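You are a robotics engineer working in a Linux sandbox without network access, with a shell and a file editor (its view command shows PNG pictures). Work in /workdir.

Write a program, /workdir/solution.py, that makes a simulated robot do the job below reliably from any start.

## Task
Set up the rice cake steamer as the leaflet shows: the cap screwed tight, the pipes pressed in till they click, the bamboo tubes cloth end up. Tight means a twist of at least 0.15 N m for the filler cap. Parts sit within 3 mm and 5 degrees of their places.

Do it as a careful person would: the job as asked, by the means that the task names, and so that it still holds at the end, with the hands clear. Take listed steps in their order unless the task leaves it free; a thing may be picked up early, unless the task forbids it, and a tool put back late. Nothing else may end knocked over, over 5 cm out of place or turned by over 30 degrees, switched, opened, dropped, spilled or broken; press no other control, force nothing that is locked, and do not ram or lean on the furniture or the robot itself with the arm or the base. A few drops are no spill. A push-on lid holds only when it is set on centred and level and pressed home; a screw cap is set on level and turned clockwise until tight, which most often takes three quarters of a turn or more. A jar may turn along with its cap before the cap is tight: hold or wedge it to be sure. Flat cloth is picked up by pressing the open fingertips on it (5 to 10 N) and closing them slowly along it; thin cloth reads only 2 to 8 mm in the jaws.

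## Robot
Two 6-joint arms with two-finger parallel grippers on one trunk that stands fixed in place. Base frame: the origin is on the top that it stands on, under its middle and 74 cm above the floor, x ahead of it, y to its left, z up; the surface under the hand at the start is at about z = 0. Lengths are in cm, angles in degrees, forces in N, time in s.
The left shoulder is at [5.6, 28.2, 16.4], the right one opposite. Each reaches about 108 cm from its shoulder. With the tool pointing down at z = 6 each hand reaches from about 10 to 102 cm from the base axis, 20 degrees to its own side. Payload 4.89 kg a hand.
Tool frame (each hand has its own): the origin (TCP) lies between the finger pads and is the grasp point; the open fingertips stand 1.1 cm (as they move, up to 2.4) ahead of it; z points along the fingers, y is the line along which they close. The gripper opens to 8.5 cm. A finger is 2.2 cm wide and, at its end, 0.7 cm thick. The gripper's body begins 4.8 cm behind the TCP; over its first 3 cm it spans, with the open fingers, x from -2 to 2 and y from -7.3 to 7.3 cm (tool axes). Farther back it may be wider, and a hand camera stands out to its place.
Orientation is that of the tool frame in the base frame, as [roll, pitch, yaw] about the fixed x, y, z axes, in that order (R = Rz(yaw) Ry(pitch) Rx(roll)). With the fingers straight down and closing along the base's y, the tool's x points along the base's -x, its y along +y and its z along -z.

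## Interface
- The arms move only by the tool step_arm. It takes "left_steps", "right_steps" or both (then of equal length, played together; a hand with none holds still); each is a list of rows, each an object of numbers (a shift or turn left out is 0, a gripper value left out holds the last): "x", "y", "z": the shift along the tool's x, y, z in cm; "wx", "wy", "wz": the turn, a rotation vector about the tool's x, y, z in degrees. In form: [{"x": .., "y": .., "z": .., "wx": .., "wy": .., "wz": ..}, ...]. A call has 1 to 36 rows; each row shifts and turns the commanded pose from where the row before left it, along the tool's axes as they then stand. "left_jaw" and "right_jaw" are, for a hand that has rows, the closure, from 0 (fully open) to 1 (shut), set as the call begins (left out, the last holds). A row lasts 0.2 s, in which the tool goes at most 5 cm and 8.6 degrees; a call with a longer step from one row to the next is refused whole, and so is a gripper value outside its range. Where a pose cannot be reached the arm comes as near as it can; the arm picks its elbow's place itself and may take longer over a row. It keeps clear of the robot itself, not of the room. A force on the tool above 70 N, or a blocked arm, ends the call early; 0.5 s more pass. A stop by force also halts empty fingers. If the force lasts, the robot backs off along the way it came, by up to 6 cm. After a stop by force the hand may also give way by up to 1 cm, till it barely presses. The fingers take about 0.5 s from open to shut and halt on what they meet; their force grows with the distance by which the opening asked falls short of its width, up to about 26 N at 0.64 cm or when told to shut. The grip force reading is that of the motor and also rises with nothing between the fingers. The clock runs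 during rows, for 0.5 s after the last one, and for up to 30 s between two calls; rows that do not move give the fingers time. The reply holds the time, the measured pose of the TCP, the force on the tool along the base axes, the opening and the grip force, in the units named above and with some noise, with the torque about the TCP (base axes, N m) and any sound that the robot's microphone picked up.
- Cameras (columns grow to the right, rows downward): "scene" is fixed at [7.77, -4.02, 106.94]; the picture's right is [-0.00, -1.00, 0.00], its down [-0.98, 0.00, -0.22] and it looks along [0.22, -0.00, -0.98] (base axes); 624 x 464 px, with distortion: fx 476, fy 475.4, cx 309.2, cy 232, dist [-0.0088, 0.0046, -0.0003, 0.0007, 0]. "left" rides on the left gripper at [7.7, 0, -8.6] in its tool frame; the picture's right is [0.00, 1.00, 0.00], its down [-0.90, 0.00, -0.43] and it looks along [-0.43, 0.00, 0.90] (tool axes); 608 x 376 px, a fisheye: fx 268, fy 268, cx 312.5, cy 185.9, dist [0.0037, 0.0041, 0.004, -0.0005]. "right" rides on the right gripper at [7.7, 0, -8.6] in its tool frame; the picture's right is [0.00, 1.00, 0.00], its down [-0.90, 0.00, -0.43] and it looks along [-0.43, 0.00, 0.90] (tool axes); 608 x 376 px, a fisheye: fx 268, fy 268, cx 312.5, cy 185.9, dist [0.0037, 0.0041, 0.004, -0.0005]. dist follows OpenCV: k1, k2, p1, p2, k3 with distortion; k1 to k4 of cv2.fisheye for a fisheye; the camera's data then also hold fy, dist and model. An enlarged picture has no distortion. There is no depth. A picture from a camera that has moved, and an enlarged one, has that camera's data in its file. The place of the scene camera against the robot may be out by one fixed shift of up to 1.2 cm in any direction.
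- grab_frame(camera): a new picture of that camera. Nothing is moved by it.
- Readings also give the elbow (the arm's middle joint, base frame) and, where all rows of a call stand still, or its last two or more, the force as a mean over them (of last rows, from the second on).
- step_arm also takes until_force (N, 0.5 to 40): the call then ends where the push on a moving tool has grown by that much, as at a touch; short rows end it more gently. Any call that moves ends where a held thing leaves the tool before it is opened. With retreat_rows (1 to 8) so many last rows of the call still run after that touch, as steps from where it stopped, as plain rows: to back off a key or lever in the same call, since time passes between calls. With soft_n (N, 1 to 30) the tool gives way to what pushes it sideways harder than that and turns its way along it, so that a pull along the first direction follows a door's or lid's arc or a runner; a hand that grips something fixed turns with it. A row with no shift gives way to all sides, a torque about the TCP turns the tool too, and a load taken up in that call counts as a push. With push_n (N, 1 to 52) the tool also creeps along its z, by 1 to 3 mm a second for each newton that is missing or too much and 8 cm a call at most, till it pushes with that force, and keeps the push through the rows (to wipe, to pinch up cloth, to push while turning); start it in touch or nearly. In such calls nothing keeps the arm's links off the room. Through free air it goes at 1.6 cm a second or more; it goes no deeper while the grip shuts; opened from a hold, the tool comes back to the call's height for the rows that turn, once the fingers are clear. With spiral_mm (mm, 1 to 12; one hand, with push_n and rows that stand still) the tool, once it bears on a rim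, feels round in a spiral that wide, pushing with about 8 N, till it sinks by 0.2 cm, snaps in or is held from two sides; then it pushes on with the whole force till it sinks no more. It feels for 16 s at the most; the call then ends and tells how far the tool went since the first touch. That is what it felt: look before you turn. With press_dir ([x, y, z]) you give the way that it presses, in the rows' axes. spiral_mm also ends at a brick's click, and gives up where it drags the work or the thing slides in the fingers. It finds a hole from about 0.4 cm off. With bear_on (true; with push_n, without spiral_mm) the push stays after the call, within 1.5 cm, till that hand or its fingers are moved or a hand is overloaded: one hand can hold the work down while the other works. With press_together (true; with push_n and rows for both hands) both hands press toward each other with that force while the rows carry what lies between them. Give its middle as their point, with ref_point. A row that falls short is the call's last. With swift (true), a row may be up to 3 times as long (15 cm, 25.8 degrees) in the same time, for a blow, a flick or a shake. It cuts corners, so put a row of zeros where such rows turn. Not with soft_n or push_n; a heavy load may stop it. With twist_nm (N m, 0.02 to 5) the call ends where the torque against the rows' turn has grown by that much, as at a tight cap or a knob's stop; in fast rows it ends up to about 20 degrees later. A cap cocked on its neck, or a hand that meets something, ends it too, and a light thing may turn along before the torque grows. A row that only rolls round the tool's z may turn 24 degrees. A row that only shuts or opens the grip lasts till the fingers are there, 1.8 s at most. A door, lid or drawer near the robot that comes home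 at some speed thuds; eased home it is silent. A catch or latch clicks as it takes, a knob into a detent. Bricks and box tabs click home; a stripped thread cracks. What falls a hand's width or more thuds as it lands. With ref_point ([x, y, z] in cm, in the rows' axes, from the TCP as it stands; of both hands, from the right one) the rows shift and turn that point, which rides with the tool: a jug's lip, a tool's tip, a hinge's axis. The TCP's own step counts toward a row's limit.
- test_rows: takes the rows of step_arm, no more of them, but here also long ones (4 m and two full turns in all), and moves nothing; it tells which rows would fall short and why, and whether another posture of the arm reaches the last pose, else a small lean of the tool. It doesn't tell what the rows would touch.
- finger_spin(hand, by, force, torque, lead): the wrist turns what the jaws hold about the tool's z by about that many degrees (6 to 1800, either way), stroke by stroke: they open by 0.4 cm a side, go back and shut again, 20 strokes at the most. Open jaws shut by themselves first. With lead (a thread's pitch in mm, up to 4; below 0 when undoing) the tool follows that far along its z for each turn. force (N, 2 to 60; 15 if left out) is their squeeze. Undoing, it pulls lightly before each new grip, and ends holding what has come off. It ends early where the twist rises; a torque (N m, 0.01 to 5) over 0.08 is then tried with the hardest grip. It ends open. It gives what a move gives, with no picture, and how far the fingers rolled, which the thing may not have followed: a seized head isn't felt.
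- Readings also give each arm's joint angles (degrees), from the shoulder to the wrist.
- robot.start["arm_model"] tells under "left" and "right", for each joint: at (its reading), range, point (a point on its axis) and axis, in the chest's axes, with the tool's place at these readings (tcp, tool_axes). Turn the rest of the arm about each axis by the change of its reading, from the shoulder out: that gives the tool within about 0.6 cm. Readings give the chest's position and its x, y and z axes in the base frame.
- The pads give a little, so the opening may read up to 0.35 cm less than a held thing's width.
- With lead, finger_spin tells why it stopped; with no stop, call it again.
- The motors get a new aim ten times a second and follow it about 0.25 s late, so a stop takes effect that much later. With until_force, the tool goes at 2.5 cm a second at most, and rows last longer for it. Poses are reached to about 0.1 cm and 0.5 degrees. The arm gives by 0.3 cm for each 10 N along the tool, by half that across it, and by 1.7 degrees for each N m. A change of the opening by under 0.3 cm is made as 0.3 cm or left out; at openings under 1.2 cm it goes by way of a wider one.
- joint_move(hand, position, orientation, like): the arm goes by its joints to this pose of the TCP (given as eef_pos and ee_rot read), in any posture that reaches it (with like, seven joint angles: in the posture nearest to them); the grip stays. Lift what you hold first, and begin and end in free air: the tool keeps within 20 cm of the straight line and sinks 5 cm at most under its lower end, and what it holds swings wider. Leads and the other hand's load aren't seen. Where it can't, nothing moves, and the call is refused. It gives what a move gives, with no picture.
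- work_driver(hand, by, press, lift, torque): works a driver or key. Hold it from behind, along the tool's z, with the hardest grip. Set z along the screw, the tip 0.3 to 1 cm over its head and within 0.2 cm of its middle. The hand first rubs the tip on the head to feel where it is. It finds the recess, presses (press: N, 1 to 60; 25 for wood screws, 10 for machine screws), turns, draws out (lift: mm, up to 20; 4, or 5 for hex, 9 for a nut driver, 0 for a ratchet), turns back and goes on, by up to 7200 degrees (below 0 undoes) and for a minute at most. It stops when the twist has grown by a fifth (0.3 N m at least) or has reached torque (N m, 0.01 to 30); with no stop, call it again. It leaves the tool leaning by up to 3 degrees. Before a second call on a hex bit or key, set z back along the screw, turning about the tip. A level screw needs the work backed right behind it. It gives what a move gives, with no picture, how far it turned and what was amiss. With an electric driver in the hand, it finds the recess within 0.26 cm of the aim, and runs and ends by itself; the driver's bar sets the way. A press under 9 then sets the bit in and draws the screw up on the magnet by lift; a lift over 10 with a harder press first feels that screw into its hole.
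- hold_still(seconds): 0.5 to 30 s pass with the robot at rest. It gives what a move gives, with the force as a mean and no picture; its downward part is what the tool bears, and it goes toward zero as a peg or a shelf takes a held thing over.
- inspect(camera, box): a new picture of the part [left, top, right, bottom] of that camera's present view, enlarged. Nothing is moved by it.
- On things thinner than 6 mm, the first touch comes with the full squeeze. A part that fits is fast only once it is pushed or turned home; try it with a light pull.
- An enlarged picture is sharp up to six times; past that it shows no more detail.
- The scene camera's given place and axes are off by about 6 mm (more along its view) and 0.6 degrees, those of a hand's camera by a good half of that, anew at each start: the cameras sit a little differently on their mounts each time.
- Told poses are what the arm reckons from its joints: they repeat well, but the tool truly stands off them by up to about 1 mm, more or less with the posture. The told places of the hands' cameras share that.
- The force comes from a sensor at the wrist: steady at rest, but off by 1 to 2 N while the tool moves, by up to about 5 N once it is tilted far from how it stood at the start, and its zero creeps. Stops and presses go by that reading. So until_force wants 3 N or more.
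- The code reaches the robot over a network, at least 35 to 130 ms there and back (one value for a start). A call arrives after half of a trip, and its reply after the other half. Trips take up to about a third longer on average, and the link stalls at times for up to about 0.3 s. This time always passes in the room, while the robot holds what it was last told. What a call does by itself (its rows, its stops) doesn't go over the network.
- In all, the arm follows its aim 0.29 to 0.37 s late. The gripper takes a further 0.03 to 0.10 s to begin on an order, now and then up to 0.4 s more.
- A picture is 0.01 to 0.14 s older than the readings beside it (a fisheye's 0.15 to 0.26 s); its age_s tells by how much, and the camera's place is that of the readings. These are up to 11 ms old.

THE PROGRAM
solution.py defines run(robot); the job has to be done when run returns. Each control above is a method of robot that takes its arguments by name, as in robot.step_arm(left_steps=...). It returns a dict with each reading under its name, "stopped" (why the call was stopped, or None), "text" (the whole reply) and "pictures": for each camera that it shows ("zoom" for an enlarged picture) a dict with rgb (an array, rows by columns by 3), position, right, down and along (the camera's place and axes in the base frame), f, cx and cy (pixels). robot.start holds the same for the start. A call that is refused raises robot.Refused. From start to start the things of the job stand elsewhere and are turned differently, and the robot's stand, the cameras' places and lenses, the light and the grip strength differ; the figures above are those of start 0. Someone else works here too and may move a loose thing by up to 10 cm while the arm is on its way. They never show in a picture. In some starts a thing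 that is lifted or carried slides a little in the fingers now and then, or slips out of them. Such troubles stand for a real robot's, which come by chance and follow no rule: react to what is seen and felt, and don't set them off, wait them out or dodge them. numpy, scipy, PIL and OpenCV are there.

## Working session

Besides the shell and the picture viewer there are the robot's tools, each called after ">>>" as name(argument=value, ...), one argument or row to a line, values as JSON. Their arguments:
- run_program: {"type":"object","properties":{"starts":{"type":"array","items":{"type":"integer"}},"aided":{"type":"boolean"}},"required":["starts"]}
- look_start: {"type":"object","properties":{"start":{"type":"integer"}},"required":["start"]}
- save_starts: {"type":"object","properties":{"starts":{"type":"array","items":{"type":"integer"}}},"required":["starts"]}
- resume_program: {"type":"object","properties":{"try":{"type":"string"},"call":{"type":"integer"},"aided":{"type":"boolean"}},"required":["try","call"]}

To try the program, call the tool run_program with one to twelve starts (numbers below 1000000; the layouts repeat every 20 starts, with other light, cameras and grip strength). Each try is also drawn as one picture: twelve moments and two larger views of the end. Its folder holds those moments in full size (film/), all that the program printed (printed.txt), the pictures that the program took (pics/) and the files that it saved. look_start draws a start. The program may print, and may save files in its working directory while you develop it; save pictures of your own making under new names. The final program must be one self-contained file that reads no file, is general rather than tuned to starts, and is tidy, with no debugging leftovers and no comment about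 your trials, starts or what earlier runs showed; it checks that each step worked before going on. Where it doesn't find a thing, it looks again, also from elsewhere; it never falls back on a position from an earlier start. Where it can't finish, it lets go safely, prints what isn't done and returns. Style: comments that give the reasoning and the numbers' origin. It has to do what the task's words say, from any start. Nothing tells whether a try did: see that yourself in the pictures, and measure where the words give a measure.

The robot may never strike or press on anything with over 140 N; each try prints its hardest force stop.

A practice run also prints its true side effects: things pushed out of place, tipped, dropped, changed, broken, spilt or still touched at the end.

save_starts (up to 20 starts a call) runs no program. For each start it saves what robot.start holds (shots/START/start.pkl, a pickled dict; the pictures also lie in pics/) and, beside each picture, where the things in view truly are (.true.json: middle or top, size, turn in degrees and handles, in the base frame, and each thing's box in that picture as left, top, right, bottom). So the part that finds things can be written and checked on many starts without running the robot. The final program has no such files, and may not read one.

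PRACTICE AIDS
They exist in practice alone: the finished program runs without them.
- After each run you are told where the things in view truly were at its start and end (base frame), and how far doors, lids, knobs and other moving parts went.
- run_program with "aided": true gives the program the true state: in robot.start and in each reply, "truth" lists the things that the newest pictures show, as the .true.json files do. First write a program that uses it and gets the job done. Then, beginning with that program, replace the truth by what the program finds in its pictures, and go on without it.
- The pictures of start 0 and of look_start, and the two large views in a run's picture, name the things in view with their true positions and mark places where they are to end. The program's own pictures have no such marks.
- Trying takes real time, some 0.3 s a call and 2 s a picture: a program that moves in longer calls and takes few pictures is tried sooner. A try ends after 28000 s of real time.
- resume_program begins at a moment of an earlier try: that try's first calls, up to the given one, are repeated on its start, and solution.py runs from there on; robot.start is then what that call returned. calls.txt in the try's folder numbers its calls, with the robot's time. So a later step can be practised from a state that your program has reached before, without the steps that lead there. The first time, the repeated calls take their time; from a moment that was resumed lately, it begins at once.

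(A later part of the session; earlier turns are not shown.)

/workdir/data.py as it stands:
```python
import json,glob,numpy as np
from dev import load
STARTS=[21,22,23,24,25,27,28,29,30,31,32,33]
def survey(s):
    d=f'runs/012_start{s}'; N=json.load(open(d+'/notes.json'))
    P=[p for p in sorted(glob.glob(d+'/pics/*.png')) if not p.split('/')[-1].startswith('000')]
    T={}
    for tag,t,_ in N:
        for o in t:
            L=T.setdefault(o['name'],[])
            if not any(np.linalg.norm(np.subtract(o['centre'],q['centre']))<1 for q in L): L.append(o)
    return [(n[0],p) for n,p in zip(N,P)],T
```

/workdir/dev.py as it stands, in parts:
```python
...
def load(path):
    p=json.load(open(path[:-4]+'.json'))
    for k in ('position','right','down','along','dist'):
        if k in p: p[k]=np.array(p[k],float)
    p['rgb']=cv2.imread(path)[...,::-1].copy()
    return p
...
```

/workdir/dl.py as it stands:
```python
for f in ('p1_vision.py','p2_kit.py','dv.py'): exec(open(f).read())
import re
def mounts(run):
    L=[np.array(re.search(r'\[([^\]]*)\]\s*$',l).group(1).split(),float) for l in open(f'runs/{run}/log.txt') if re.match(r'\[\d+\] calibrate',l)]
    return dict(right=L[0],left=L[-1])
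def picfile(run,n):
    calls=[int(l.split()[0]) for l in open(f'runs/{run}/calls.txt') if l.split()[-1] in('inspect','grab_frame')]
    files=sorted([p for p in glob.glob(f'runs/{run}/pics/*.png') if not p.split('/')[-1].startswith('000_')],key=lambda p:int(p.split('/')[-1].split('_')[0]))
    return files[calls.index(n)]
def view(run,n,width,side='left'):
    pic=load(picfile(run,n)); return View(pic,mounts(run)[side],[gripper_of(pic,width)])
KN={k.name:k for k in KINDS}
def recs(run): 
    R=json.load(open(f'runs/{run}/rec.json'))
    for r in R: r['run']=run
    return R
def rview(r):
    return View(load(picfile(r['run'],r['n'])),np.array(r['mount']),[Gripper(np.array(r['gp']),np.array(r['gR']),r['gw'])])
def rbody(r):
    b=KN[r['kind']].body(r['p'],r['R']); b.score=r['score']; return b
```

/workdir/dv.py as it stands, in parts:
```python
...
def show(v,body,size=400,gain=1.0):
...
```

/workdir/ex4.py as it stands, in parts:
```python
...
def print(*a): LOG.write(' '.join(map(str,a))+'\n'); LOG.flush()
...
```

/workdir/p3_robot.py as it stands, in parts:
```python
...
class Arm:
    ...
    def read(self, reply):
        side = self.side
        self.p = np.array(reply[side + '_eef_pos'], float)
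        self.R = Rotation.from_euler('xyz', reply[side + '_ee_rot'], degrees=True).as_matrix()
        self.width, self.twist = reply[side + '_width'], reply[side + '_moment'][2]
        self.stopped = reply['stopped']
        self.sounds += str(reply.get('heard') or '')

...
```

View /workdir/view/a.png

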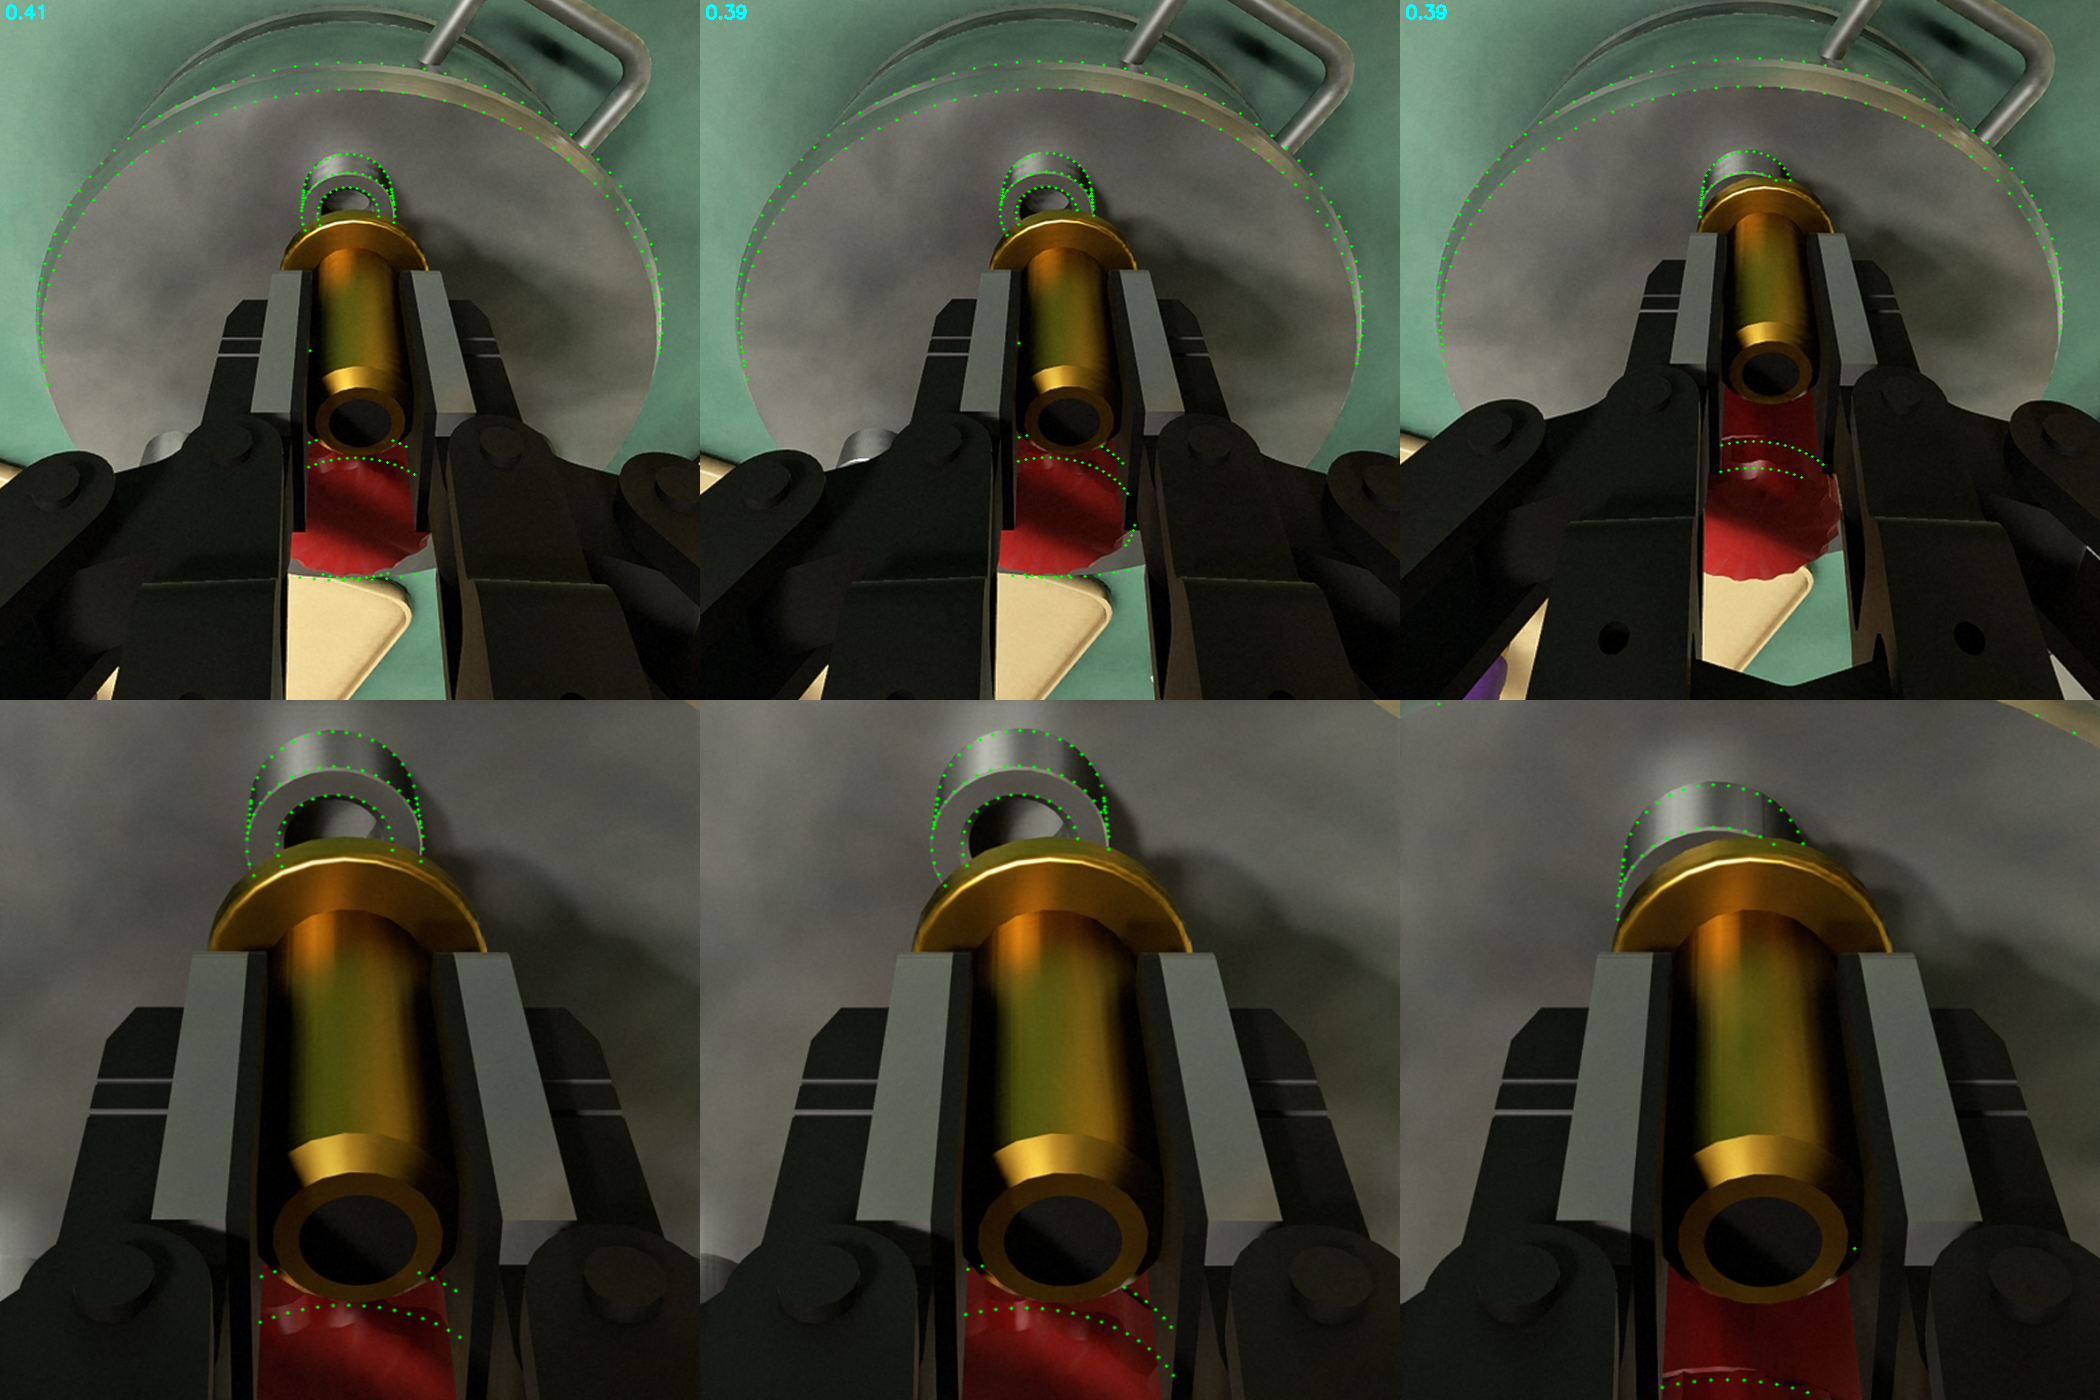

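```bash
cd /workdir && python3 - <<'E'
import json,glob,collections
C=collections.Counter()
for f in sorted(glob.glob('shots/*/**/*scene*.true.json',recursive=True)):
    d=json.load(open(f)); d=d if isinstance(d,list) else d.get('things',d)
    for t in d:
        C[(t['name'],t.get('tilt'))]+=1
print(C); print(len(glob.glob('shots/*')))
print(json.dumps(d)[:2500])
E
cat geo2.py; cat t_find.py
```

```text
Counter({('bamboo tube', 0): 60, ('steam pipe', 0): 60, ('tin boiler', 0): 20, ('filler sieve', 0): 20, ('filler cap', 0): 20, ('steamer leaflet', 0): 20, ('yellow t-shirt', None): 20, ('beige parts tray', 0): 18, ('beige peg tray', 0): 11})
20
[{"name": "tin boiler", "centre": [31.1, -12.7, 5.5], "size": [24.2, 18.0, 10.9], "yaw": -93.0, "tilt": 0, "foot_top_z": [0.0, 10.9], "box": [306, 193, 402, 273]}, {"name": "bamboo tube", "centre": [31.5, -35.4, 6.4], "size": [3.2, 3.2, 12.0], "yaw": -90.0, "tilt": 0, "foot_top_z": [0.4, 12.4], "box": [422, 175, 447, 204]}, {"name": "bamboo tube", "centre": [31.5, -43.9, 6.4], "size": [3.2, 3.2, 12.0], "yaw": -90.0, "tilt": 0, "foot_top_z": [0.4, 12.4], "box": [450, 161, 477, 191]}, {"name": "bamboo tube", "centre": [31.4, -52.4, 6.4], "size": [3.2, 3.2, 12.0], "yaw": -90.0, "tilt": 0, "foot_top_z": [0.4, 12.4], "box": [477, 148, 507, 179]}, {"name": "filler sieve", "centre": [25.4, 15.2, 2.1], "size": [3.0, 3.0, 3.4], "yaw": -101.0, "tilt": 0, "foot_top_z": [0.4, 3.8], "box": [252, 299, 265, 312]}, {"name": "steam pipe", "centre": [38.8, 26.4, 3.1], "size": [2.9, 2.9, 5.1], "yaw": -101.0, "tilt": 0, "foot_top_z": [0.5, 5.6], "box": [187, 268, 201, 281]}, {"name": "steam pipe", "centre": [37.1, 18.0, 3.1], "size": [2.9, 2.9, 5.1], "yaw": -101.0, "tilt": 0, "foot_top_z": [0.5, 5.6], "box": [223, 260, 235, 273]}, {"name": "steam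 pipe", "centre": [35.5, 9.7, 3.1], "size": [2.9, 2.9, 5.1], "yaw": -101.0, "tilt": 0, "foot_top_z": [0.5, 5.6], "box": [257, 251, 269, 264]}, {"name": "filler cap", "centre": [27.3, 25.1, 2.1], "size": [4.1, 4.1, 3.4], "yaw": -101.0, "tilt": 0, "foot_top_z": [0.4, 3.8], "box": [208, 307, 228, 325]}, {"name": "steamer leaflet", "centre": [60.6, -13.4, 13.3], "size": [42.0, 19.3, 26.5], "yaw": -90.0, "tilt": 0, "foot_top_z": [0.0, 26.5], "box": [202, 42, 388, 204]}, {"name": "beige parts tray", "centre": [33.2, 18.8, 0.8], "size": [28.0, 32.0, 1.6], "yaw": -101.0, "tilt": 0, "foot_top_z": [0.0, 1.6], "box": [167, 212, 304, 363]}, {"name": "yellow t-shirt", "centre": [46.0, 48.3, 2.6], "corners": [[33.8, 41.1, 0.2], [50.6, 39.5, 0.5], [55.4, 55.1, 3.3], [36.3, 57.9, 1.4]], "top_z": 7.8, "own_corners": [[42.5, 50.0, 0.2], [41.1, 48.1, 0.2], [45.9, 39.6, 0.1], [37.3, 58.0, 0.1]], "lies_open": 0.24, "neck": [47.0, 53.6, 0.2], "box": [67, 251, 151, 344]}, {"name": "beige peg tray", "centre": [31.5, -43.9, 1.1], "size": [28.0, 32.0, 2.2], "yaw": -90.0, "tilt": 0, "foot_top_z": [0.0, 2.2], "box": [382, 121, 532, 260]}]
from p1_vision import *; from data import *; import time,pickle
np.set_printoptions(precision=3,suppress=True,linewidth=200)
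def boiler(g):
    lidr,lidz,nr,nb,nz,sr,sb,sc,sz,ring,br,bz=g; sd=0.13
    LID=Shape([(br,7.7),(br,bz),(lidr,lidz)],plain=[(br,7.7)])
    NECK=Shape([(nr,lidz),(nr,nz)],[(nb,lidz),(nb,nz)],plain=[(nb,lidz)])
    SOCK=Shape([(sr,lidz),(sr,sz)],[(sb,lidz+.1),(sb,sz-sd),(sc,sz)],plain=[(sb,lidz+.1),(sb,sz-sd)])
    return [(LID,np.zeros(3)),(NECK,np.zeros(3))]+[(SOCK,ring*heading(a)) for a in (0,120,240)]
g=np.array([8.72,8.5,1.59,1.265,10.75,1.1,0.65,0.74,9.62,6.0,9.0,7.95])
S={}
for s in STARTS:
    P,T=survey(s); t=T['tin boiler'][0]
    S[s]=([View(load(p),np.zeros(6)) for tag,p in P if tag=='cal'],t)
def fitall(g):
    out={}
    for s,(vs,t) in S.items():
        for v in vs: v.set_mount(np.zeros(6))
        b=Body(boiler(g),at_height(t['centre'],0),turn((t['yaw']+90)*UP))
        seeds=[]
        for v in vs:
            q=search(v,[b.moved(z*UP) for z in (-1,-.5,0,.5,1)],grid(1.2,0.15),0.1); seeds.append(fit([v],q,[.5,.5,.5,.5,.5,2],pivot=9)[0])
        b,m=fit(vs,b,[1,1,0,0,0,5],seeds=seeds,mount_play=[.3,.3,.4,.4,.4,.4])
        out[s]=b,m
    return out
if __name__=='__main__':
  for it in range(3):
    t0=time.time(); F=fitall(g)
    if it in(0,2):
      for s,(b,m) in F.items(): print(s,b.p[:2]-S[s][1]['centre'][:2],round(bearing(b.R[:,0])-S[s][1]['yaw']-90,2),m,round(b.score,2))
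    print('mean mount',np.mean([m for b,m in F.values()],0),time.time()-t0)
    # geometry step with per-start nuisance eliminated
    A=[];Y=[]
    for s,(b,m) in F.items():
        J=[];r=[]
        for v in S[s][0]:
            v.set_mount(m); P,T=b.edges(v.eye); k=v.shows(P,[b]); uv,n,w=v.nearest_edges(P[k],T[k],0.1)
            def res(gg,dp=np.zeros(3),dm=np.zeros(6)):
                Q=Body(boiler(gg),b.p+[dp[0],dp[1],0],turn(dp[2]*UP)@b.R).edges(v.eye)[0]
                if len(Q)!=len(P): return None
                v.set_mount(m+dm); o=((v.project(Q[k])-uv)*n).sum(1); v.set_mount(m); return o
            r0=res(g); cols=[]
            for j in range(len(g)):
                for h in(1e-5,-1e-5):
                    o=res(g+h*np.eye(len(g))[j])
                    if o is not None: cols.append((o-r0)/h); break
                else: cols.append(r0*0)
            cols+=[(res(g,dp=1e-5*e)-r0)/1e-5 for e in np.eye(3)]+[(res(g,dm=1e-5*e)-r0)/1e-5 for e in np.eye(6)]
            ww=w/np.sqrt(1+(r0/0.6)**2)/0.4*np.sqrt(100/len(r0)); J.append(np.array(cols).T*ww[:,None]); r.append(r0*ww)
        pr=np.zeros((6,len(g)+9)); pr[:,-6:]=np.eye(6)/0.3
        J=np.vstack(J+[pr]); r=np.r_[np.concatenate(r),m/0.3]; Q,_=np.linalg.qr(J[:,len(g):])
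        A.append(J[:,:len(g)]-Q@(Q.T@J[:,:len(g)])); Y.append(r-Q@(Q.T@r))
    A=np.vstack(A+[np.eye(len(g))/0.2]); Y=np.r_[np.concatenate(Y),np.zeros(len(g))]
    g=g-np.linalg.lstsq(A,Y,rcond=None)[0]; print('g',g,'\nsd',np.sqrt(np.diag(np.linalg.inv(A.T@A))))
  pickle.dump({s:m for s,(b,m) in F.items()},open('mounts.pkl','wb'))
for f in ('p1_vision.py','p2_kit.py','dv.py'): exec(open(f).read())
from data import *; import time
NAMES={'sieve':'filler sieve','cap':'filler cap','pipe':'steam pipe','tube':'bamboo tube'}
M=pickle.load(open('mounts.pkl','rb'))
for s in STARTS:
    P,T=survey(s); P=dict(P); o=[]; t0=time.time()
    for k in KINDS:
        pic=load(P['R' if k is TUBE else 'L']); v=View(pic,np.zeros(6) if k is TUBE else M[s],[gripper_of(pic,8.5)])
        G=guesses(v,k); d=[min(apart(g.p,t['centre']) for t in T[NAMES[k.name]]) for g in G]
        o.append(k.name+' '+' '.join(f'{i}:{g.score:.2f}/{e:.1f}' for i,(g,e) in enumerate(zip(G,d)) if e<1.5)+' | '+' '.join([f'{g.score:.2f}@{g.p[0]:.0f},{g.p[1]:.0f}' for g,e in zip(G,d) if e>=1.5][:1]))
    print(s,'  '.join(o),round(time.time()-t0,1))
```

```bash
cd /workdir && sed -n '/\[52\] install/,/\[141\] install/p' runs/015_start25/log.txt | cut -c1-230
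```

```text
[52] install sieve OK
[53]    step l 17 {'left_jaw': 0.0} [33.07, 22.03, 35.96] [-179.9, 0.0, 179.9] F [0.8, 0.0, 0.4] Mz -0.01 w 8.53 0.1 
[55]   fit 1 from sc 0.55 p [32.34 41.18  0.36] tilt 0.8 sc 0.56 cap err [-0.07  0.06 -0.07] ttilt 0 tfoot 0.4 tyaw -98.0
[55] surface 1.0
[55] find p [32.34 41.18  0.36] tilt 0.8 sc 0.56 cap err [-0.07  0.06 -0.07] ttilt 0 tfoot 0.4 tyaw -98.0
[56]    step l 16 {'left_jaw': 0.3058823529411765} [32.32, 41.07, 8.12] [179.2, 0.0, 179.8] F [0.4, 0.8, 0.4] Mz 0.01 w 5.92 0.1 
[57]   fit 1 from sc 0.45 p [32.41 41.06  0.38] tilt 0.4 sc 0.49 cap err [ 0.   -0.05 -0.04] ttilt 0 tfoot 0.4 tyaw -98.0
[58]    step l 3 {} [32.43, 41.03, 7.12] [179.2, 0.0, 179.8] F [0.3, 0.8, 0.5] Mz 0.01 w 5.92 0.1 
[59]    step l 9 {'until_force': 8} [32.48, 41.11, 3.28] [179.5, 0.4, -179.7] F [0.1, -0.3, 0.8] Mz 0.02 w 5.92 0.2 
[60]    step l 2 {} [32.47, 41.09, 3.27] [179.5, 0.4, -179.7] F [0.1, -0.2, 0.8] Mz 0.03 w 5.92 0.1 
[61]   fit 1 from sc 0.42 p [32.42 41.02  0.36] tilt 0.6 sc 0.44 cap err [ 0.   -0.08 -0.07] ttilt 0 tfoot 0.4 tyaw -98.0
[62]    step l 4 {'left_jaw': 1.0} [32.47, 41.09, 3.29] [179.5, 0.4, -179.7] F [-0.5, -0.1, 1.1] Mz 0.01 w 4.05 34.9 
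[63]    step l 6 {} [32.44, 41.06, 5.69] [179.5, 0.4, -179.7] F [0.7, -0.1, -1.1] Mz 0.0 w 4.05 34.5 
[63] pick cap grasp [0.07 0.   2.93] [ 0.    0.01 -1.  ]
[64]    step l 21 {} [35.66, 2.24, 19.09] [179.5, 0.0, -95.4] F [0.5, 0.9, -0.1] Mz 0.01 w 4.05 35.3 
[65]   fit 1 from sc 0.00 p [35.63  2.16 16.12] tilt 0.3 sc 0.46 cap err [ 0.03  0.05 -0.1 ] ttilt 1 tfoot 16.2 tyaw -14.0
[65]   fit 1 from sc 0.47 p [35.63  2.15 16.14] tilt 0.3 sc 0.46 cap err [ 0.03  0.04 -0.08] ttilt 1 tfoot 16.2 tyaw -14.0
[65]   fit 1 from sc 0.49 p [35.63  2.17 16.13] tilt 0.5 sc 0.47 cap err [ 0.03  0.05 -0.1 ] ttilt 1 tfoot 16.2 tyaw -14.0
[65]   fit 1 from sc 0.51 p [35.76  3.31 14.43] tilt 29.0 sc 0.46 cap err [ 0.08  0.4  -2.  ] ttilt 1 tfoot 16.2 tyaw -14.0
[65] look_at_held cap grasp [ 0.08 -0.01  2.97] axis [0.25 0.56] p [35.63  2.16 16.12] tilt 0.3 sc 0.46 cap err [ 0.03  0.05 -0.1 ] ttilt 1 tfoot 16.2 tyaw -14.0
[66]    step l 4 {} [35.69, 2.33, 16.86] [179.5, 0.0, -94.9] F [0.9, -0.2, 0.1] Mz 0.0 w 4.05 34.6 
[67]   fit 1 from sc 0.00 p [35.66  2.24 13.91] tilt 0.3 sc 0.48 cap err [-0.05  0.03 -0.12] ttilt 1 tfoot 14.0 tyaw -14.0
[67]   fit 1 from sc 0.50 p [35.66  2.23 13.93] tilt 0.3 sc 0.48 cap err [-0.04  0.02 -0.1 ] ttilt 1 tfoot 14.0 tyaw -14.0
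[67]   fit 1 from sc 0.48 p [35.66  2.23 13.93] tilt 0.5 sc 0.48 cap err [-0.04  0.02 -0.1 ] ttilt 1 tfoot 14.0 tyaw -14.0
[67]   fit 1 from sc 0.50 p [35.78  3.45 12.05] tilt 28.7 sc 0.47 cap err [ 0.    0.45 -2.18] ttilt 1 tfoot 14.0 tyaw -14.0
[67] look_at_held cap grasp [ 0.09 -0.    2.95] axis [0.24 0.58] p [35.66  2.24 13.91] tilt 0.3 sc 0.48 cap err [-0.05  0.03 -0.12] ttilt 1 tfoot 14.0 tyaw -14.0
[68]   fit 2 from sc 0.53 p [35.73  2.26 -0.01] tilt 0.1 sc 0.59 err [ 0.03 -0.04 -0.01] yawerr -0.0 tyaw -88.0
[68] compare cap [-0.06 -0.04  4.01]
[69]    step l 4 {} [35.76, 2.41, 15.65] [179.4, -0.5, -94.9] F [0.6, 0.2, 0.8] Mz 0.01 w 4.05 34.8 
[70]    step l 7 {'until_force': 4} [35.76, 2.41, 13.47] [179.5, -0.4, -94.9] F [0.5, 0.3, 1.0] Mz 0.02 w 4.05 34.5 ['stopped in row 7 (left hand): the force on the tool changed by as much']
[71]    step l 2 {} [35.76, 2.41, 13.47] [179.5, -0.5, -94.9] F [0.6, 0.6, 0.2] Mz 0.03 w 4.05 34.7 
[72]    step l 4 {'push_n': 6} [35.76, 2.42, 13.46] [179.7, -0.5, -94.9] F [-0.6, 1.3, 5.4] Mz 0.02 w 4.05 35.0 
[73]   fit 1 from sc 0.00 p [35.76  2.33 10.53] tilt 0.4 sc 0.47 cap err [ 0.06  0.02 -0.09] ttilt 0 tfoot 10.6 tyaw -14.0
[73]   fit 1 from sc 0.46 p [35.76  2.33 10.54] tilt 0.5 sc 0.48 cap err [ 0.06  0.01 -0.08] ttilt 0 tfoot 10.6 tyaw -14.0
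[73]   fit 1 from sc 0.49 p [35.76  2.33 10.54] tilt 0.6 sc 0.48 cap err [ 0.06  0.01 -0.08] ttilt 0 tfoot 10.6 tyaw -14.0
[73]   fit 1 from sc 0.50 p [35.89  3.64  8.66] tilt 30.4 sc 0.40 cap err [ 0.1   0.5  -2.19] ttilt 0 tfoot 10.6 tyaw -14.0
[73] look_at_held cap grasp [ 0.06 -0.02  2.93] axis [0.83 0.49] p [35.76  2.33 10.53] tilt 0.4 sc 0.47 cap err [ 0.06  0.02 -0.09] ttilt 0 tfoot 10.6 tyaw -14.0
[74]   fit 2 from sc 0.51 p [35.77  2.24 -0.02] tilt 0.1 sc 0.52 err [ 0.07 -0.06 -0.02] yawerr 0.1 tyaw -88.0
[74] compare cap [0.   0.07 0.66]
[75]    step l 25 {'push_n': 10, 'twist_nm': 0.1} [35.65, 2.2, 13.27] [-179.7, 0.6, 65.2] F [-4.3, -5.4, 9.2] Mz 0.04 w 4.05 35.0 
[76]    step l 4 {'left_jaw': 0.35882352941176476} [35.65, 2.21, 13.27] [-179.7, 0.6, 65.2] F [0.7, -0.4, 0.1] Mz 0.0 w 5.44 0.0 
[77]    step l 28 {} [35.71, 2.39, 13.15] [179.8, 0.1, -95.1] F [0.9, 0.5, 0.3] Mz 0.0 w 5.44 0.1 
[78]    step l 3 {} [35.77, 2.24, 13.23] [179.8, 0.1, -95.1] F [0.5, -0.2, -0.4] Mz 0.0 w 5.44 0.0 
[79]    step l 3 {} [35.67, 2.29, 13.23] [179.8, 0.1, -95.1] F [0.2, 0.0, -0.8] Mz 0.0 w 5.44 0.1 
[80]    step l 4 {'left_jaw': 1.0} [35.68, 2.3, 13.25] [-179.9, 0.0, -95.1] F [0.3, 0.4, 0.6] Mz 0.03 w 4.08 34.9 
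[81]    step l 25 {'push_n': 10, 'twist_nm': 0.1} [35.7, 2.34, 13.11] [-179.9, -0.1, 65.1] F [0.1, 4.6, 7.9] Mz 0.04 w 4.05 34.6 
[82]    step l 4 {'left_jaw': 0.35882352941176476} [35.7, 2.34, 13.11] [-179.9, -0.1, 65.0] F [0.4, 0.2, 0.2] Mz 0.0 w 5.47 0.2 
[83]    step l 28 {} [35.71, 2.29, 13.01] [-179.9, 0.1, -95.2] F [0.7, -0.2, -0.1] Mz 0.02 w 5.47 0.0 
[84]    step l 3 {} [35.68, 2.31, 13.07] [180.0, -0.2, -94.8] F [0.5, 0.3, -0.5] Mz 0.01 w 5.47 0.0 
[85]    step l 4 {'left_jaw': 1.0} [35.67, 2.32, 13.09] [180.0, -0.2, -94.8] F [0.5, 0.2, -0.4] Mz 0.01 w 4.08 34.3 
[86]    step l 25 {'push_n': 10, 'twist_nm': 0.1} [35.71, 2.37, 12.95] [180.0, 0.1, 65.1] F [-1.7, 1.5, 10.9] Mz 0.04 w 4.08 34.7 
[87]    step l 4 {'left_jaw': 0.35529411764705876} [35.7, 2.37, 12.95] [180.0, 0.1, 65.0] F [0.5, 0.1, 0.5] Mz 0.01 w 5.47 0.1 
[88]    step l 28 {} [35.7, 2.36, 12.83] [-179.9, 0.0, -94.9] F [0.2, 0.0, -0.1] Mz 0.0 w 5.47 0.0 
[89]    step l 3 {} [35.65, 2.28, 12.93] [-179.9, 0.0, -94.9] F [0.3, -0.1, -0.2] Mz -0.01 w 5.47 0.0 
[90]    step l 3 {} [35.7, 2.37, 12.93] [-179.9, 0.0, -94.9] F [0.7, -0.5, 0.2] Mz 0.02 w 5.47 0.1 
[91]    step l 4 {'left_jaw': 1.0} [35.66, 2.37, 12.95] [180.0, 0.0, -94.9] F [0.4, -0.4, -0.4] Mz 0.01 w 4.08 34.5 
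[92]    step l 25 {'push_n': 10, 'twist_nm': 0.1} [35.66, 2.3, 12.78] [-179.9, 0.0, 65.0] F [-1.0, 1.3, 8.1] Mz 0.04 w 4.08 34.8 
[93]    step l 4 {'left_jaw': 0.35529411764705876} [35.66, 2.31, 12.78] [-179.9, 0.0, 65.0] F [1.0, -0.2, 0.1] Mz 0.01 w 5.47 0.1 
[94]    step l 28 {} [35.67, 2.33, 12.7] [-179.6, -0.1, -95.0] F [0.7, 0.2, 0.5] Mz 0.0 w 5.47 0.0 
[95]    step l 3 {} [35.7, 2.32, 12.8] [179.9, 0.0, -95.1] F [1.1, -0.4, 0.6] Mz 0.01 w 5.47 0.1 
[96]    step l 4 {'left_jaw': 1.0} [35.68, 2.33, 12.83] [179.9, 0.0, -95.1] F [1.0, -0.1, 1.0] Mz 0.02 w 4.08 34.2 
[97]    step l 25 {'push_n': 10, 'twist_nm': 0.1} [35.66, 2.35, 12.76] [179.9, -0.1, -177.9] F [0.8, 0.1, 1.4] Mz -0.15 w 4.08 35.1 ['stopped in row 12 (left hand): the torque grew by the amount asked; th']
[98]    step l 5 {'push_n': 12} [35.66, 2.35, 12.76] [179.9, -0.1, -180.0] F [-1.9, 1.6, 10.3] Mz 0.18 w 4.08 34.3 
[99]    step l 5 {'push_n': 12} [35.66, 2.35, 12.76] [-180.0, 0.0, 177.1] F [-2.0, 2.1, 10.6] Mz 0.2 w 4.08 34.6 
[100]    step l 5 {'push_n': 12} [35.66, 2.35, 12.76] [180.0, 0.0, 174.0] F [-2.0, 2.2, 11.0] Mz 0.21 w 4.08 34.2 
[101]    step l 5 {'push_n': 12} [35.66, 2.36, 12.75] [-179.9, 0.1, 171.1] F [-2.1, 2.6, 13.8] Mz 0.29 w 4.08 34.7 
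[102]    step l 5 {'push_n': 12} [35.66, 2.36, 12.75] [-179.8, 0.1, 168.1] F [-1.9, 1.9, 10.6] Mz 0.19 w 4.08 35.0 
[103]    step l 5 {'push_n': 12} [35.67, 2.36, 12.75] [-179.8, 0.1, 165.3] F [-2.1, 1.6, 10.6] Mz 0.26 w 4.08 34.7 
[104]    step l 5 {'push_n': 12} [35.68, 2.35, 12.7] [180.0, -0.1, 162.4] F [-2.6, 2.3, 13.1] Mz 0.4 w 4.08 34.6 
[105]    step l 4 {'left_jaw': 0.35529411764705876} [35.68, 2.35, 12.7] [180.0, -0.1, 162.5] F [0.4, 0.0, 0.3] Mz 0.01 w 5.47 0.2 
[106]    step l 9 {} [35.63, 2.36, 17.22] [-179.9, 0.1, 179.1] F [0.7, 0.3, 0.3] Mz 0.01 w 5.47 0.0 
[107]    step l 4 {'left_jaw': 0.17647058823529416} [35.64, 2.36, 17.22] [-179.9, 0.1, 179.1] F [0.8, 0.3, 0.1] Mz 0.01 w 7.07 0.1 
[108]   fit 1 from sc 0.52 p [35.73  2.32  9.86] tilt 1.2 sc 0.53 cap err [-0.   -0.   -0.07] ttilt 0 tfoot 9.9 tyaw 166.0
[109]   fit 2 from sc 0.34 p [35.68  2.32  0.04] tilt 0.0 sc 0.44 err [-0.02  0.02  0.04] yawerr -0.4 tyaw -88.0
[109] examine cap miss [ 0.04  0.   -0.08] p [35.73  2.32  9.86] tilt 1.2 sc 0.53 cap err [-0.   -0.   -0.07] ttilt 0 tfoot 9.9 tyaw 166.0
[109] install cap OK
[110]    step l 17 {'left_jaw': 0.0} [32.99, 21.94, 35.99] [-180.0, -0.1, 180.0] F [0.7, 0.2, 0.8] Mz 0.0 w 8.53 0.1 
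[112]   fit 1 from sc 0.57 p [43.76 43.11  0.39] tilt 0.7 sc 0.70 pipe err [ 0.09  0.13 -0.16] ttilt 0 tfoot 0.5 tyaw -98.0
[112] surface 1.0
[112] find p [43.76 43.11  0.39] tilt 0.7 sc 0.70 pipe err [ 0.09  0.13 -0.16] ttilt 0 tfoot 0.5 tyaw -98.0
[113]    step l 17 {'left_jaw': 0.45176470588235296} [43.85, 43.27, 9.93] [-179.7, -0.3, -180.0] F [1.1, 0.2, 0.8] Mz 0.0 w 4.62 0.0 
[114]   fit 1 from sc 0.56 p [43.78 42.95  0.4 ] tilt 0.8 sc 0.66 pipe err [ 0.11 -0.05 -0.15] ttilt 0 tfoot 0.5 tyaw -98.0
[115]    step l 3 {} [43.84, 42.95, 8.92] [-179.9, -0.8, 180.0] F [1.0, 0.5, 0.0] Mz 0.01 w 4.62 0.0 
[116]    step l 10 {'until_force': 8} [43.96, 42.93, 4.52] [-179.4, -0.6, 180.0] F [0.6, -0.6, 1.2] Mz 0.01 w 4.62 0.1 
[117]    step l 2 {} [43.95, 42.93, 4.52] [-179.4, -0.6, 180.0] F [0.8, -0.5, 1.2] Mz 0.01 w 4.62 0.1 
[118]   fit 1 from sc 0.44 p [43.82 42.97  0.48] tilt 0.7 sc 0.60 pipe err [ 0.15 -0.03 -0.07] ttilt 0 tfoot 0.5 tyaw -98.0
[119]    step l 4 {'left_jaw': 1.0} [43.94, 42.92, 4.53] [-179.7, -0.5, -180.0] F [1.2, 2.8, 0.5] Mz 0.0 w 1.67 34.9 
[120]    step l 6 {} [43.92, 42.93, 7.0] [-179.4, -0.6, -180.0] F [0.8, 0.0, -0.7] Mz 0.0 w 1.67 34.8 
[120] pick pipe grasp [0.08 0.   4.05] [-0.   -0.01 -1.  ]
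[121]    step l 22 {} [41.67, 2.52, 17.75] [-179.8, 0.3, -178.4] F [0.8, -0.2, 0.5] Mz 0.0 w 1.67 34.9 
[122]   fit 1 from sc 0.00 p [41.56  2.46 13.7 ] tilt 0.4 sc 0.62 pipe err [ 0.08 -0.04 -0.05] ttilt 1 tfoot 13.7 tyaw -97.0
[122]   fit 1 from sc 0.59 p [41.72  2.48 13.56] tilt 0.3 sc 0.59 pipe err [ 0.23 -0.03 -0.19] ttilt 1 tfoot 13.7 tyaw -97.0
[122]   fit 1 from sc 0.58 p [41.56  2.46 13.66] tilt 0.9 sc 0.62 pipe err [ 0.1  -0.04 -0.09] ttilt 1 tfoot 13.7 tyaw -97.0
[122]   fit 1 from sc 0.54 p [41.61  2.49 13.44] tilt 3.6 sc 0.53 pipe err [ 0.27 -0.01 -0.31] ttilt 1 tfoot 13.7 tyaw -97.0
[122] look_at_held pipe grasp [ 0.13 -0.04  4.05] axis [-0.69 -0.3 ] p [41.56  2.46 13.7 ] tilt 0.4 sc 0.62 pipe err [ 0.08 -0.04 -0.05] ttilt 1 tfoot 13.7 tyaw -97.0
[123]    step l 4 {} [41.74, 2.47, 15.38] [-179.6, 0.7, -178.4] F [1.0, 0.3, 0.0] Mz 0.02 w 1.67 34.7 
[124]   fit 1 from sc 0.00 p [41.63  2.41 11.31] tilt 0.3 sc 0.62 pipe err [ 0.04 -0.09 -0.04] ttilt 1 tfoot 11.3 tyaw -97.0
[124]   fit 1 from sc 0.56 p [41.63  2.4  11.34] tilt 0.2 sc 0.62 pipe err [ 0.03 -0.09 -0.01] ttilt 1 tfoot 11.3 tyaw -97.0
[124]   fit 1 from sc 0.57 p [41.8   2.42 11.25] tilt 1.1 sc 0.56 pipe err [ 0.15 -0.08 -0.1 ] ttilt 1 tfoot 11.3 tyaw -97.0
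[124]   fit 1 from sc 0.47 p [42.12  2.45 11.21] tilt 4.2 sc 0.49 pipe err [ 0.33 -0.06 -0.15] ttilt 1 tfoot 11.3 tyaw -97.0
[124] look_at_held pipe grasp [ 0.16 -0.03  4.07] axis [-0.89 -0.21] p [41.63  2.41 11.31] tilt 0.3 sc 0.62 pipe err [ 0.04 -0.09 -0.04] ttilt 1 tfoot 11.3 tyaw -97.0
[125]   fit 2 from sc 0.52 p [35.7   2.32  0.01] tilt 0.1 sc 0.58 err [0.   0.02 0.01] yawerr -0.4 tyaw -88.0
[125] compare pipe [-0.05 -0.07  2.69]
[126]    step l 4 {} [41.8, 2.6, 14.16] [-179.6, 0.7, -178.4] F [1.0, 0.1, 0.3] Mz 0.01 w 1.67 34.7 
[127]    step l 3 {} [41.8, 2.6, 14.17] [-179.6, 0.7, -178.4] F [0.9, 0.0, 0.2] Mz 0.01 w 1.67 33.9 
[128]    step l 3 {} [41.85, 2.47, 14.14] [-179.6, 0.7, -178.4] F [0.6, 0.1, 0.2] Mz 0.02 w 1.67 34.5 
[129]    step l 3 {} [41.73, 2.51, 14.14] [-179.6, 0.7, -178.4] F [0.7, 0.2, 0.3] Mz 0.0 w 1.67 34.6 
[130]    step l 4 {'until_force': 4} [41.78, 2.51, 12.77] [-179.6, 0.7, -178.4] F [1.1, 0.6, 2.3] Mz 0.01 w 1.67 35.1 
[131]    step l 2 {} [41.78, 2.52, 12.77] [-179.6, 0.7, -178.4] F [1.3, 0.4, 2.7] Mz 0.0 w 1.67 35.0 
[132]    step l 4 {'push_n': 6} [41.79, 2.51, 12.75] [-179.6, 0.7, -178.4] F [0.7, 0.6, 5.7] Mz 0.0 w 1.67 34.3 
[133]   fit 1 from sc 0.00 p [41.68  2.46  8.72] tilt 0.3 sc 0.62 pipe err [ 0.09 -0.03 -0.03] ttilt 1 tfoot 8.7 tyaw -97.0
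[133] look_at_held pipe grasp [ 0.16 -0.02  4.03] axis [-0.91 -0.16] p [41.68  2.46  8.72] tilt 0.3 sc 0.62 pipe err [ 0.09 -0.03 -0.03] ttilt 1 tfoot 8.7 tyaw -97.0
[134]   fit 2 from sc 0.53 p [35.69  2.33 -0.01] tilt 0.2 sc 0.45 err [-0.01  0.03 -0.01] yawerr -0.4 tyaw -88.0
[134] compare pipe [ 0.03 -0.04  0.1 ]
[135]    step l 6 {'push_n': 22} [41.84, 2.52, 12.65] [-179.7, 0.6, -178.5] F [-3.0, 2.7, 20.6] Mz 0.0 w 1.67 34.7 ['heard: snap']
[136]    step l 4 {'left_jaw': 0.6388235294117648} [41.84, 2.52, 12.65] [-179.7, 0.6, -178.5] F [0.6, -0.2, 0.5] Mz 0.01 w 3.03 0.0 
[137]    step l 7 {} [41.76, 2.55, 17.22] [-179.8, 0.3, -178.5] F [1.1, -0.1, -0.1] Mz 0.0 w 3.03 0.1 
[138]    step l 3 {} [41.85, 2.5, 18.16] [-180.0, -0.2, -178.5] F [0.3, -0.5, -0.2] Mz 0.01 w 3.03 0.0 
[139]    step l 4 {'left_jaw': 0.17647058823529416} [41.85, 2.5, 18.15] [-180.0, -0.2, -178.5] F [0.3, -0.4, -0.1] Mz 0.01 w 7.04 0.0 
[140]   fit 1 from sc 0.63 p [41.67  2.49  8.57] tilt 1.0 sc 0.75 pipe err [ 0.01 -0.02 -0.08] ttilt 0 tfoot 8.6 tyaw -97.0
[141]   fit 2 from sc 0.52 p [35.69  2.29  0.03] tilt 0.1 sc 0.26 err [-0.01 -0.01  0.03] yawerr -1.0 tyaw -88.0
[141] examine pipe miss [-0.03  0.1  -0.06] p [41.67  2.49  8.57] tilt 1.0 sc 0.75 pipe err [ 0.01 -0.02 -0.08] ttilt 0 tfoot 8.6 tyaw -97.0
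[141] install pipe OK
```

```bash
cd /workdir && cat > t.py <<'E'
exec(open('dl.py').read())
L=[]
for run in ('015_start25','015_start33','015_start0'):
    R=[r for r in recs(run) if r['kind']=='cap']
    seen=set(); k=0
    for r in R:
        key=(r['caller'],)
        if r['n'] in seen: continue
        seen.add(r['n'])
        print(run,r['n'],r['caller'],round(r['score'],2))
        if k in (0,1,2,4,6): L.append(show(rview(r),rbody(r),400,1.5))
        k+=1
cv2.imwrite('view/a.png',np.vstack([np.hstack(L[i:i+5]) for i in (0,5,10)]))
E
python3 t.py
```

```text
015_start25 55 pin_down 0.56
015_start25 57 pin_down 0.49
015_start25 61 pin_down 0.44
015_start25 65 look_at_held 0.46
015_start25 67 look_at_held 0.48
015_start25 73 look_at_held 0.47
015_start25 108 examine 0.53
015_start33 53 pin_down 0.56
015_start33 55 pin_down 0.51
015_start33 59 pin_down 0.46
015_start33 64 look_at_held 0.48
015_start33 66 look_at_held 0.48
015_start33 72 look_at_held 0.47
015_start33 110 examine 0.52
015_start33 119 examine 0.55
015_start33 122 pin_down 0.52
015_start33 126 pin_down 0.5
015_start33 131 look_at_held 0.44
015_start33 141 examine 0.54
015_start33 150 examine 0.55
015_start33 153 pin_down 0.52
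015_start33 157 pin_down 0.5
015_start33 162 look_at_held 0.44
015_start33 172 examine 0.51
015_start0 53 pin_down 0.55
015_start0 55 pin_down 0.52
015_start0 59 pin_down 0.44
015_start0 63 look_at_held 0.45
015_start0 65 look_at_held 0.54
015_start0 72 look_at_held 0.53
015_start0 139 examine 0.34
```

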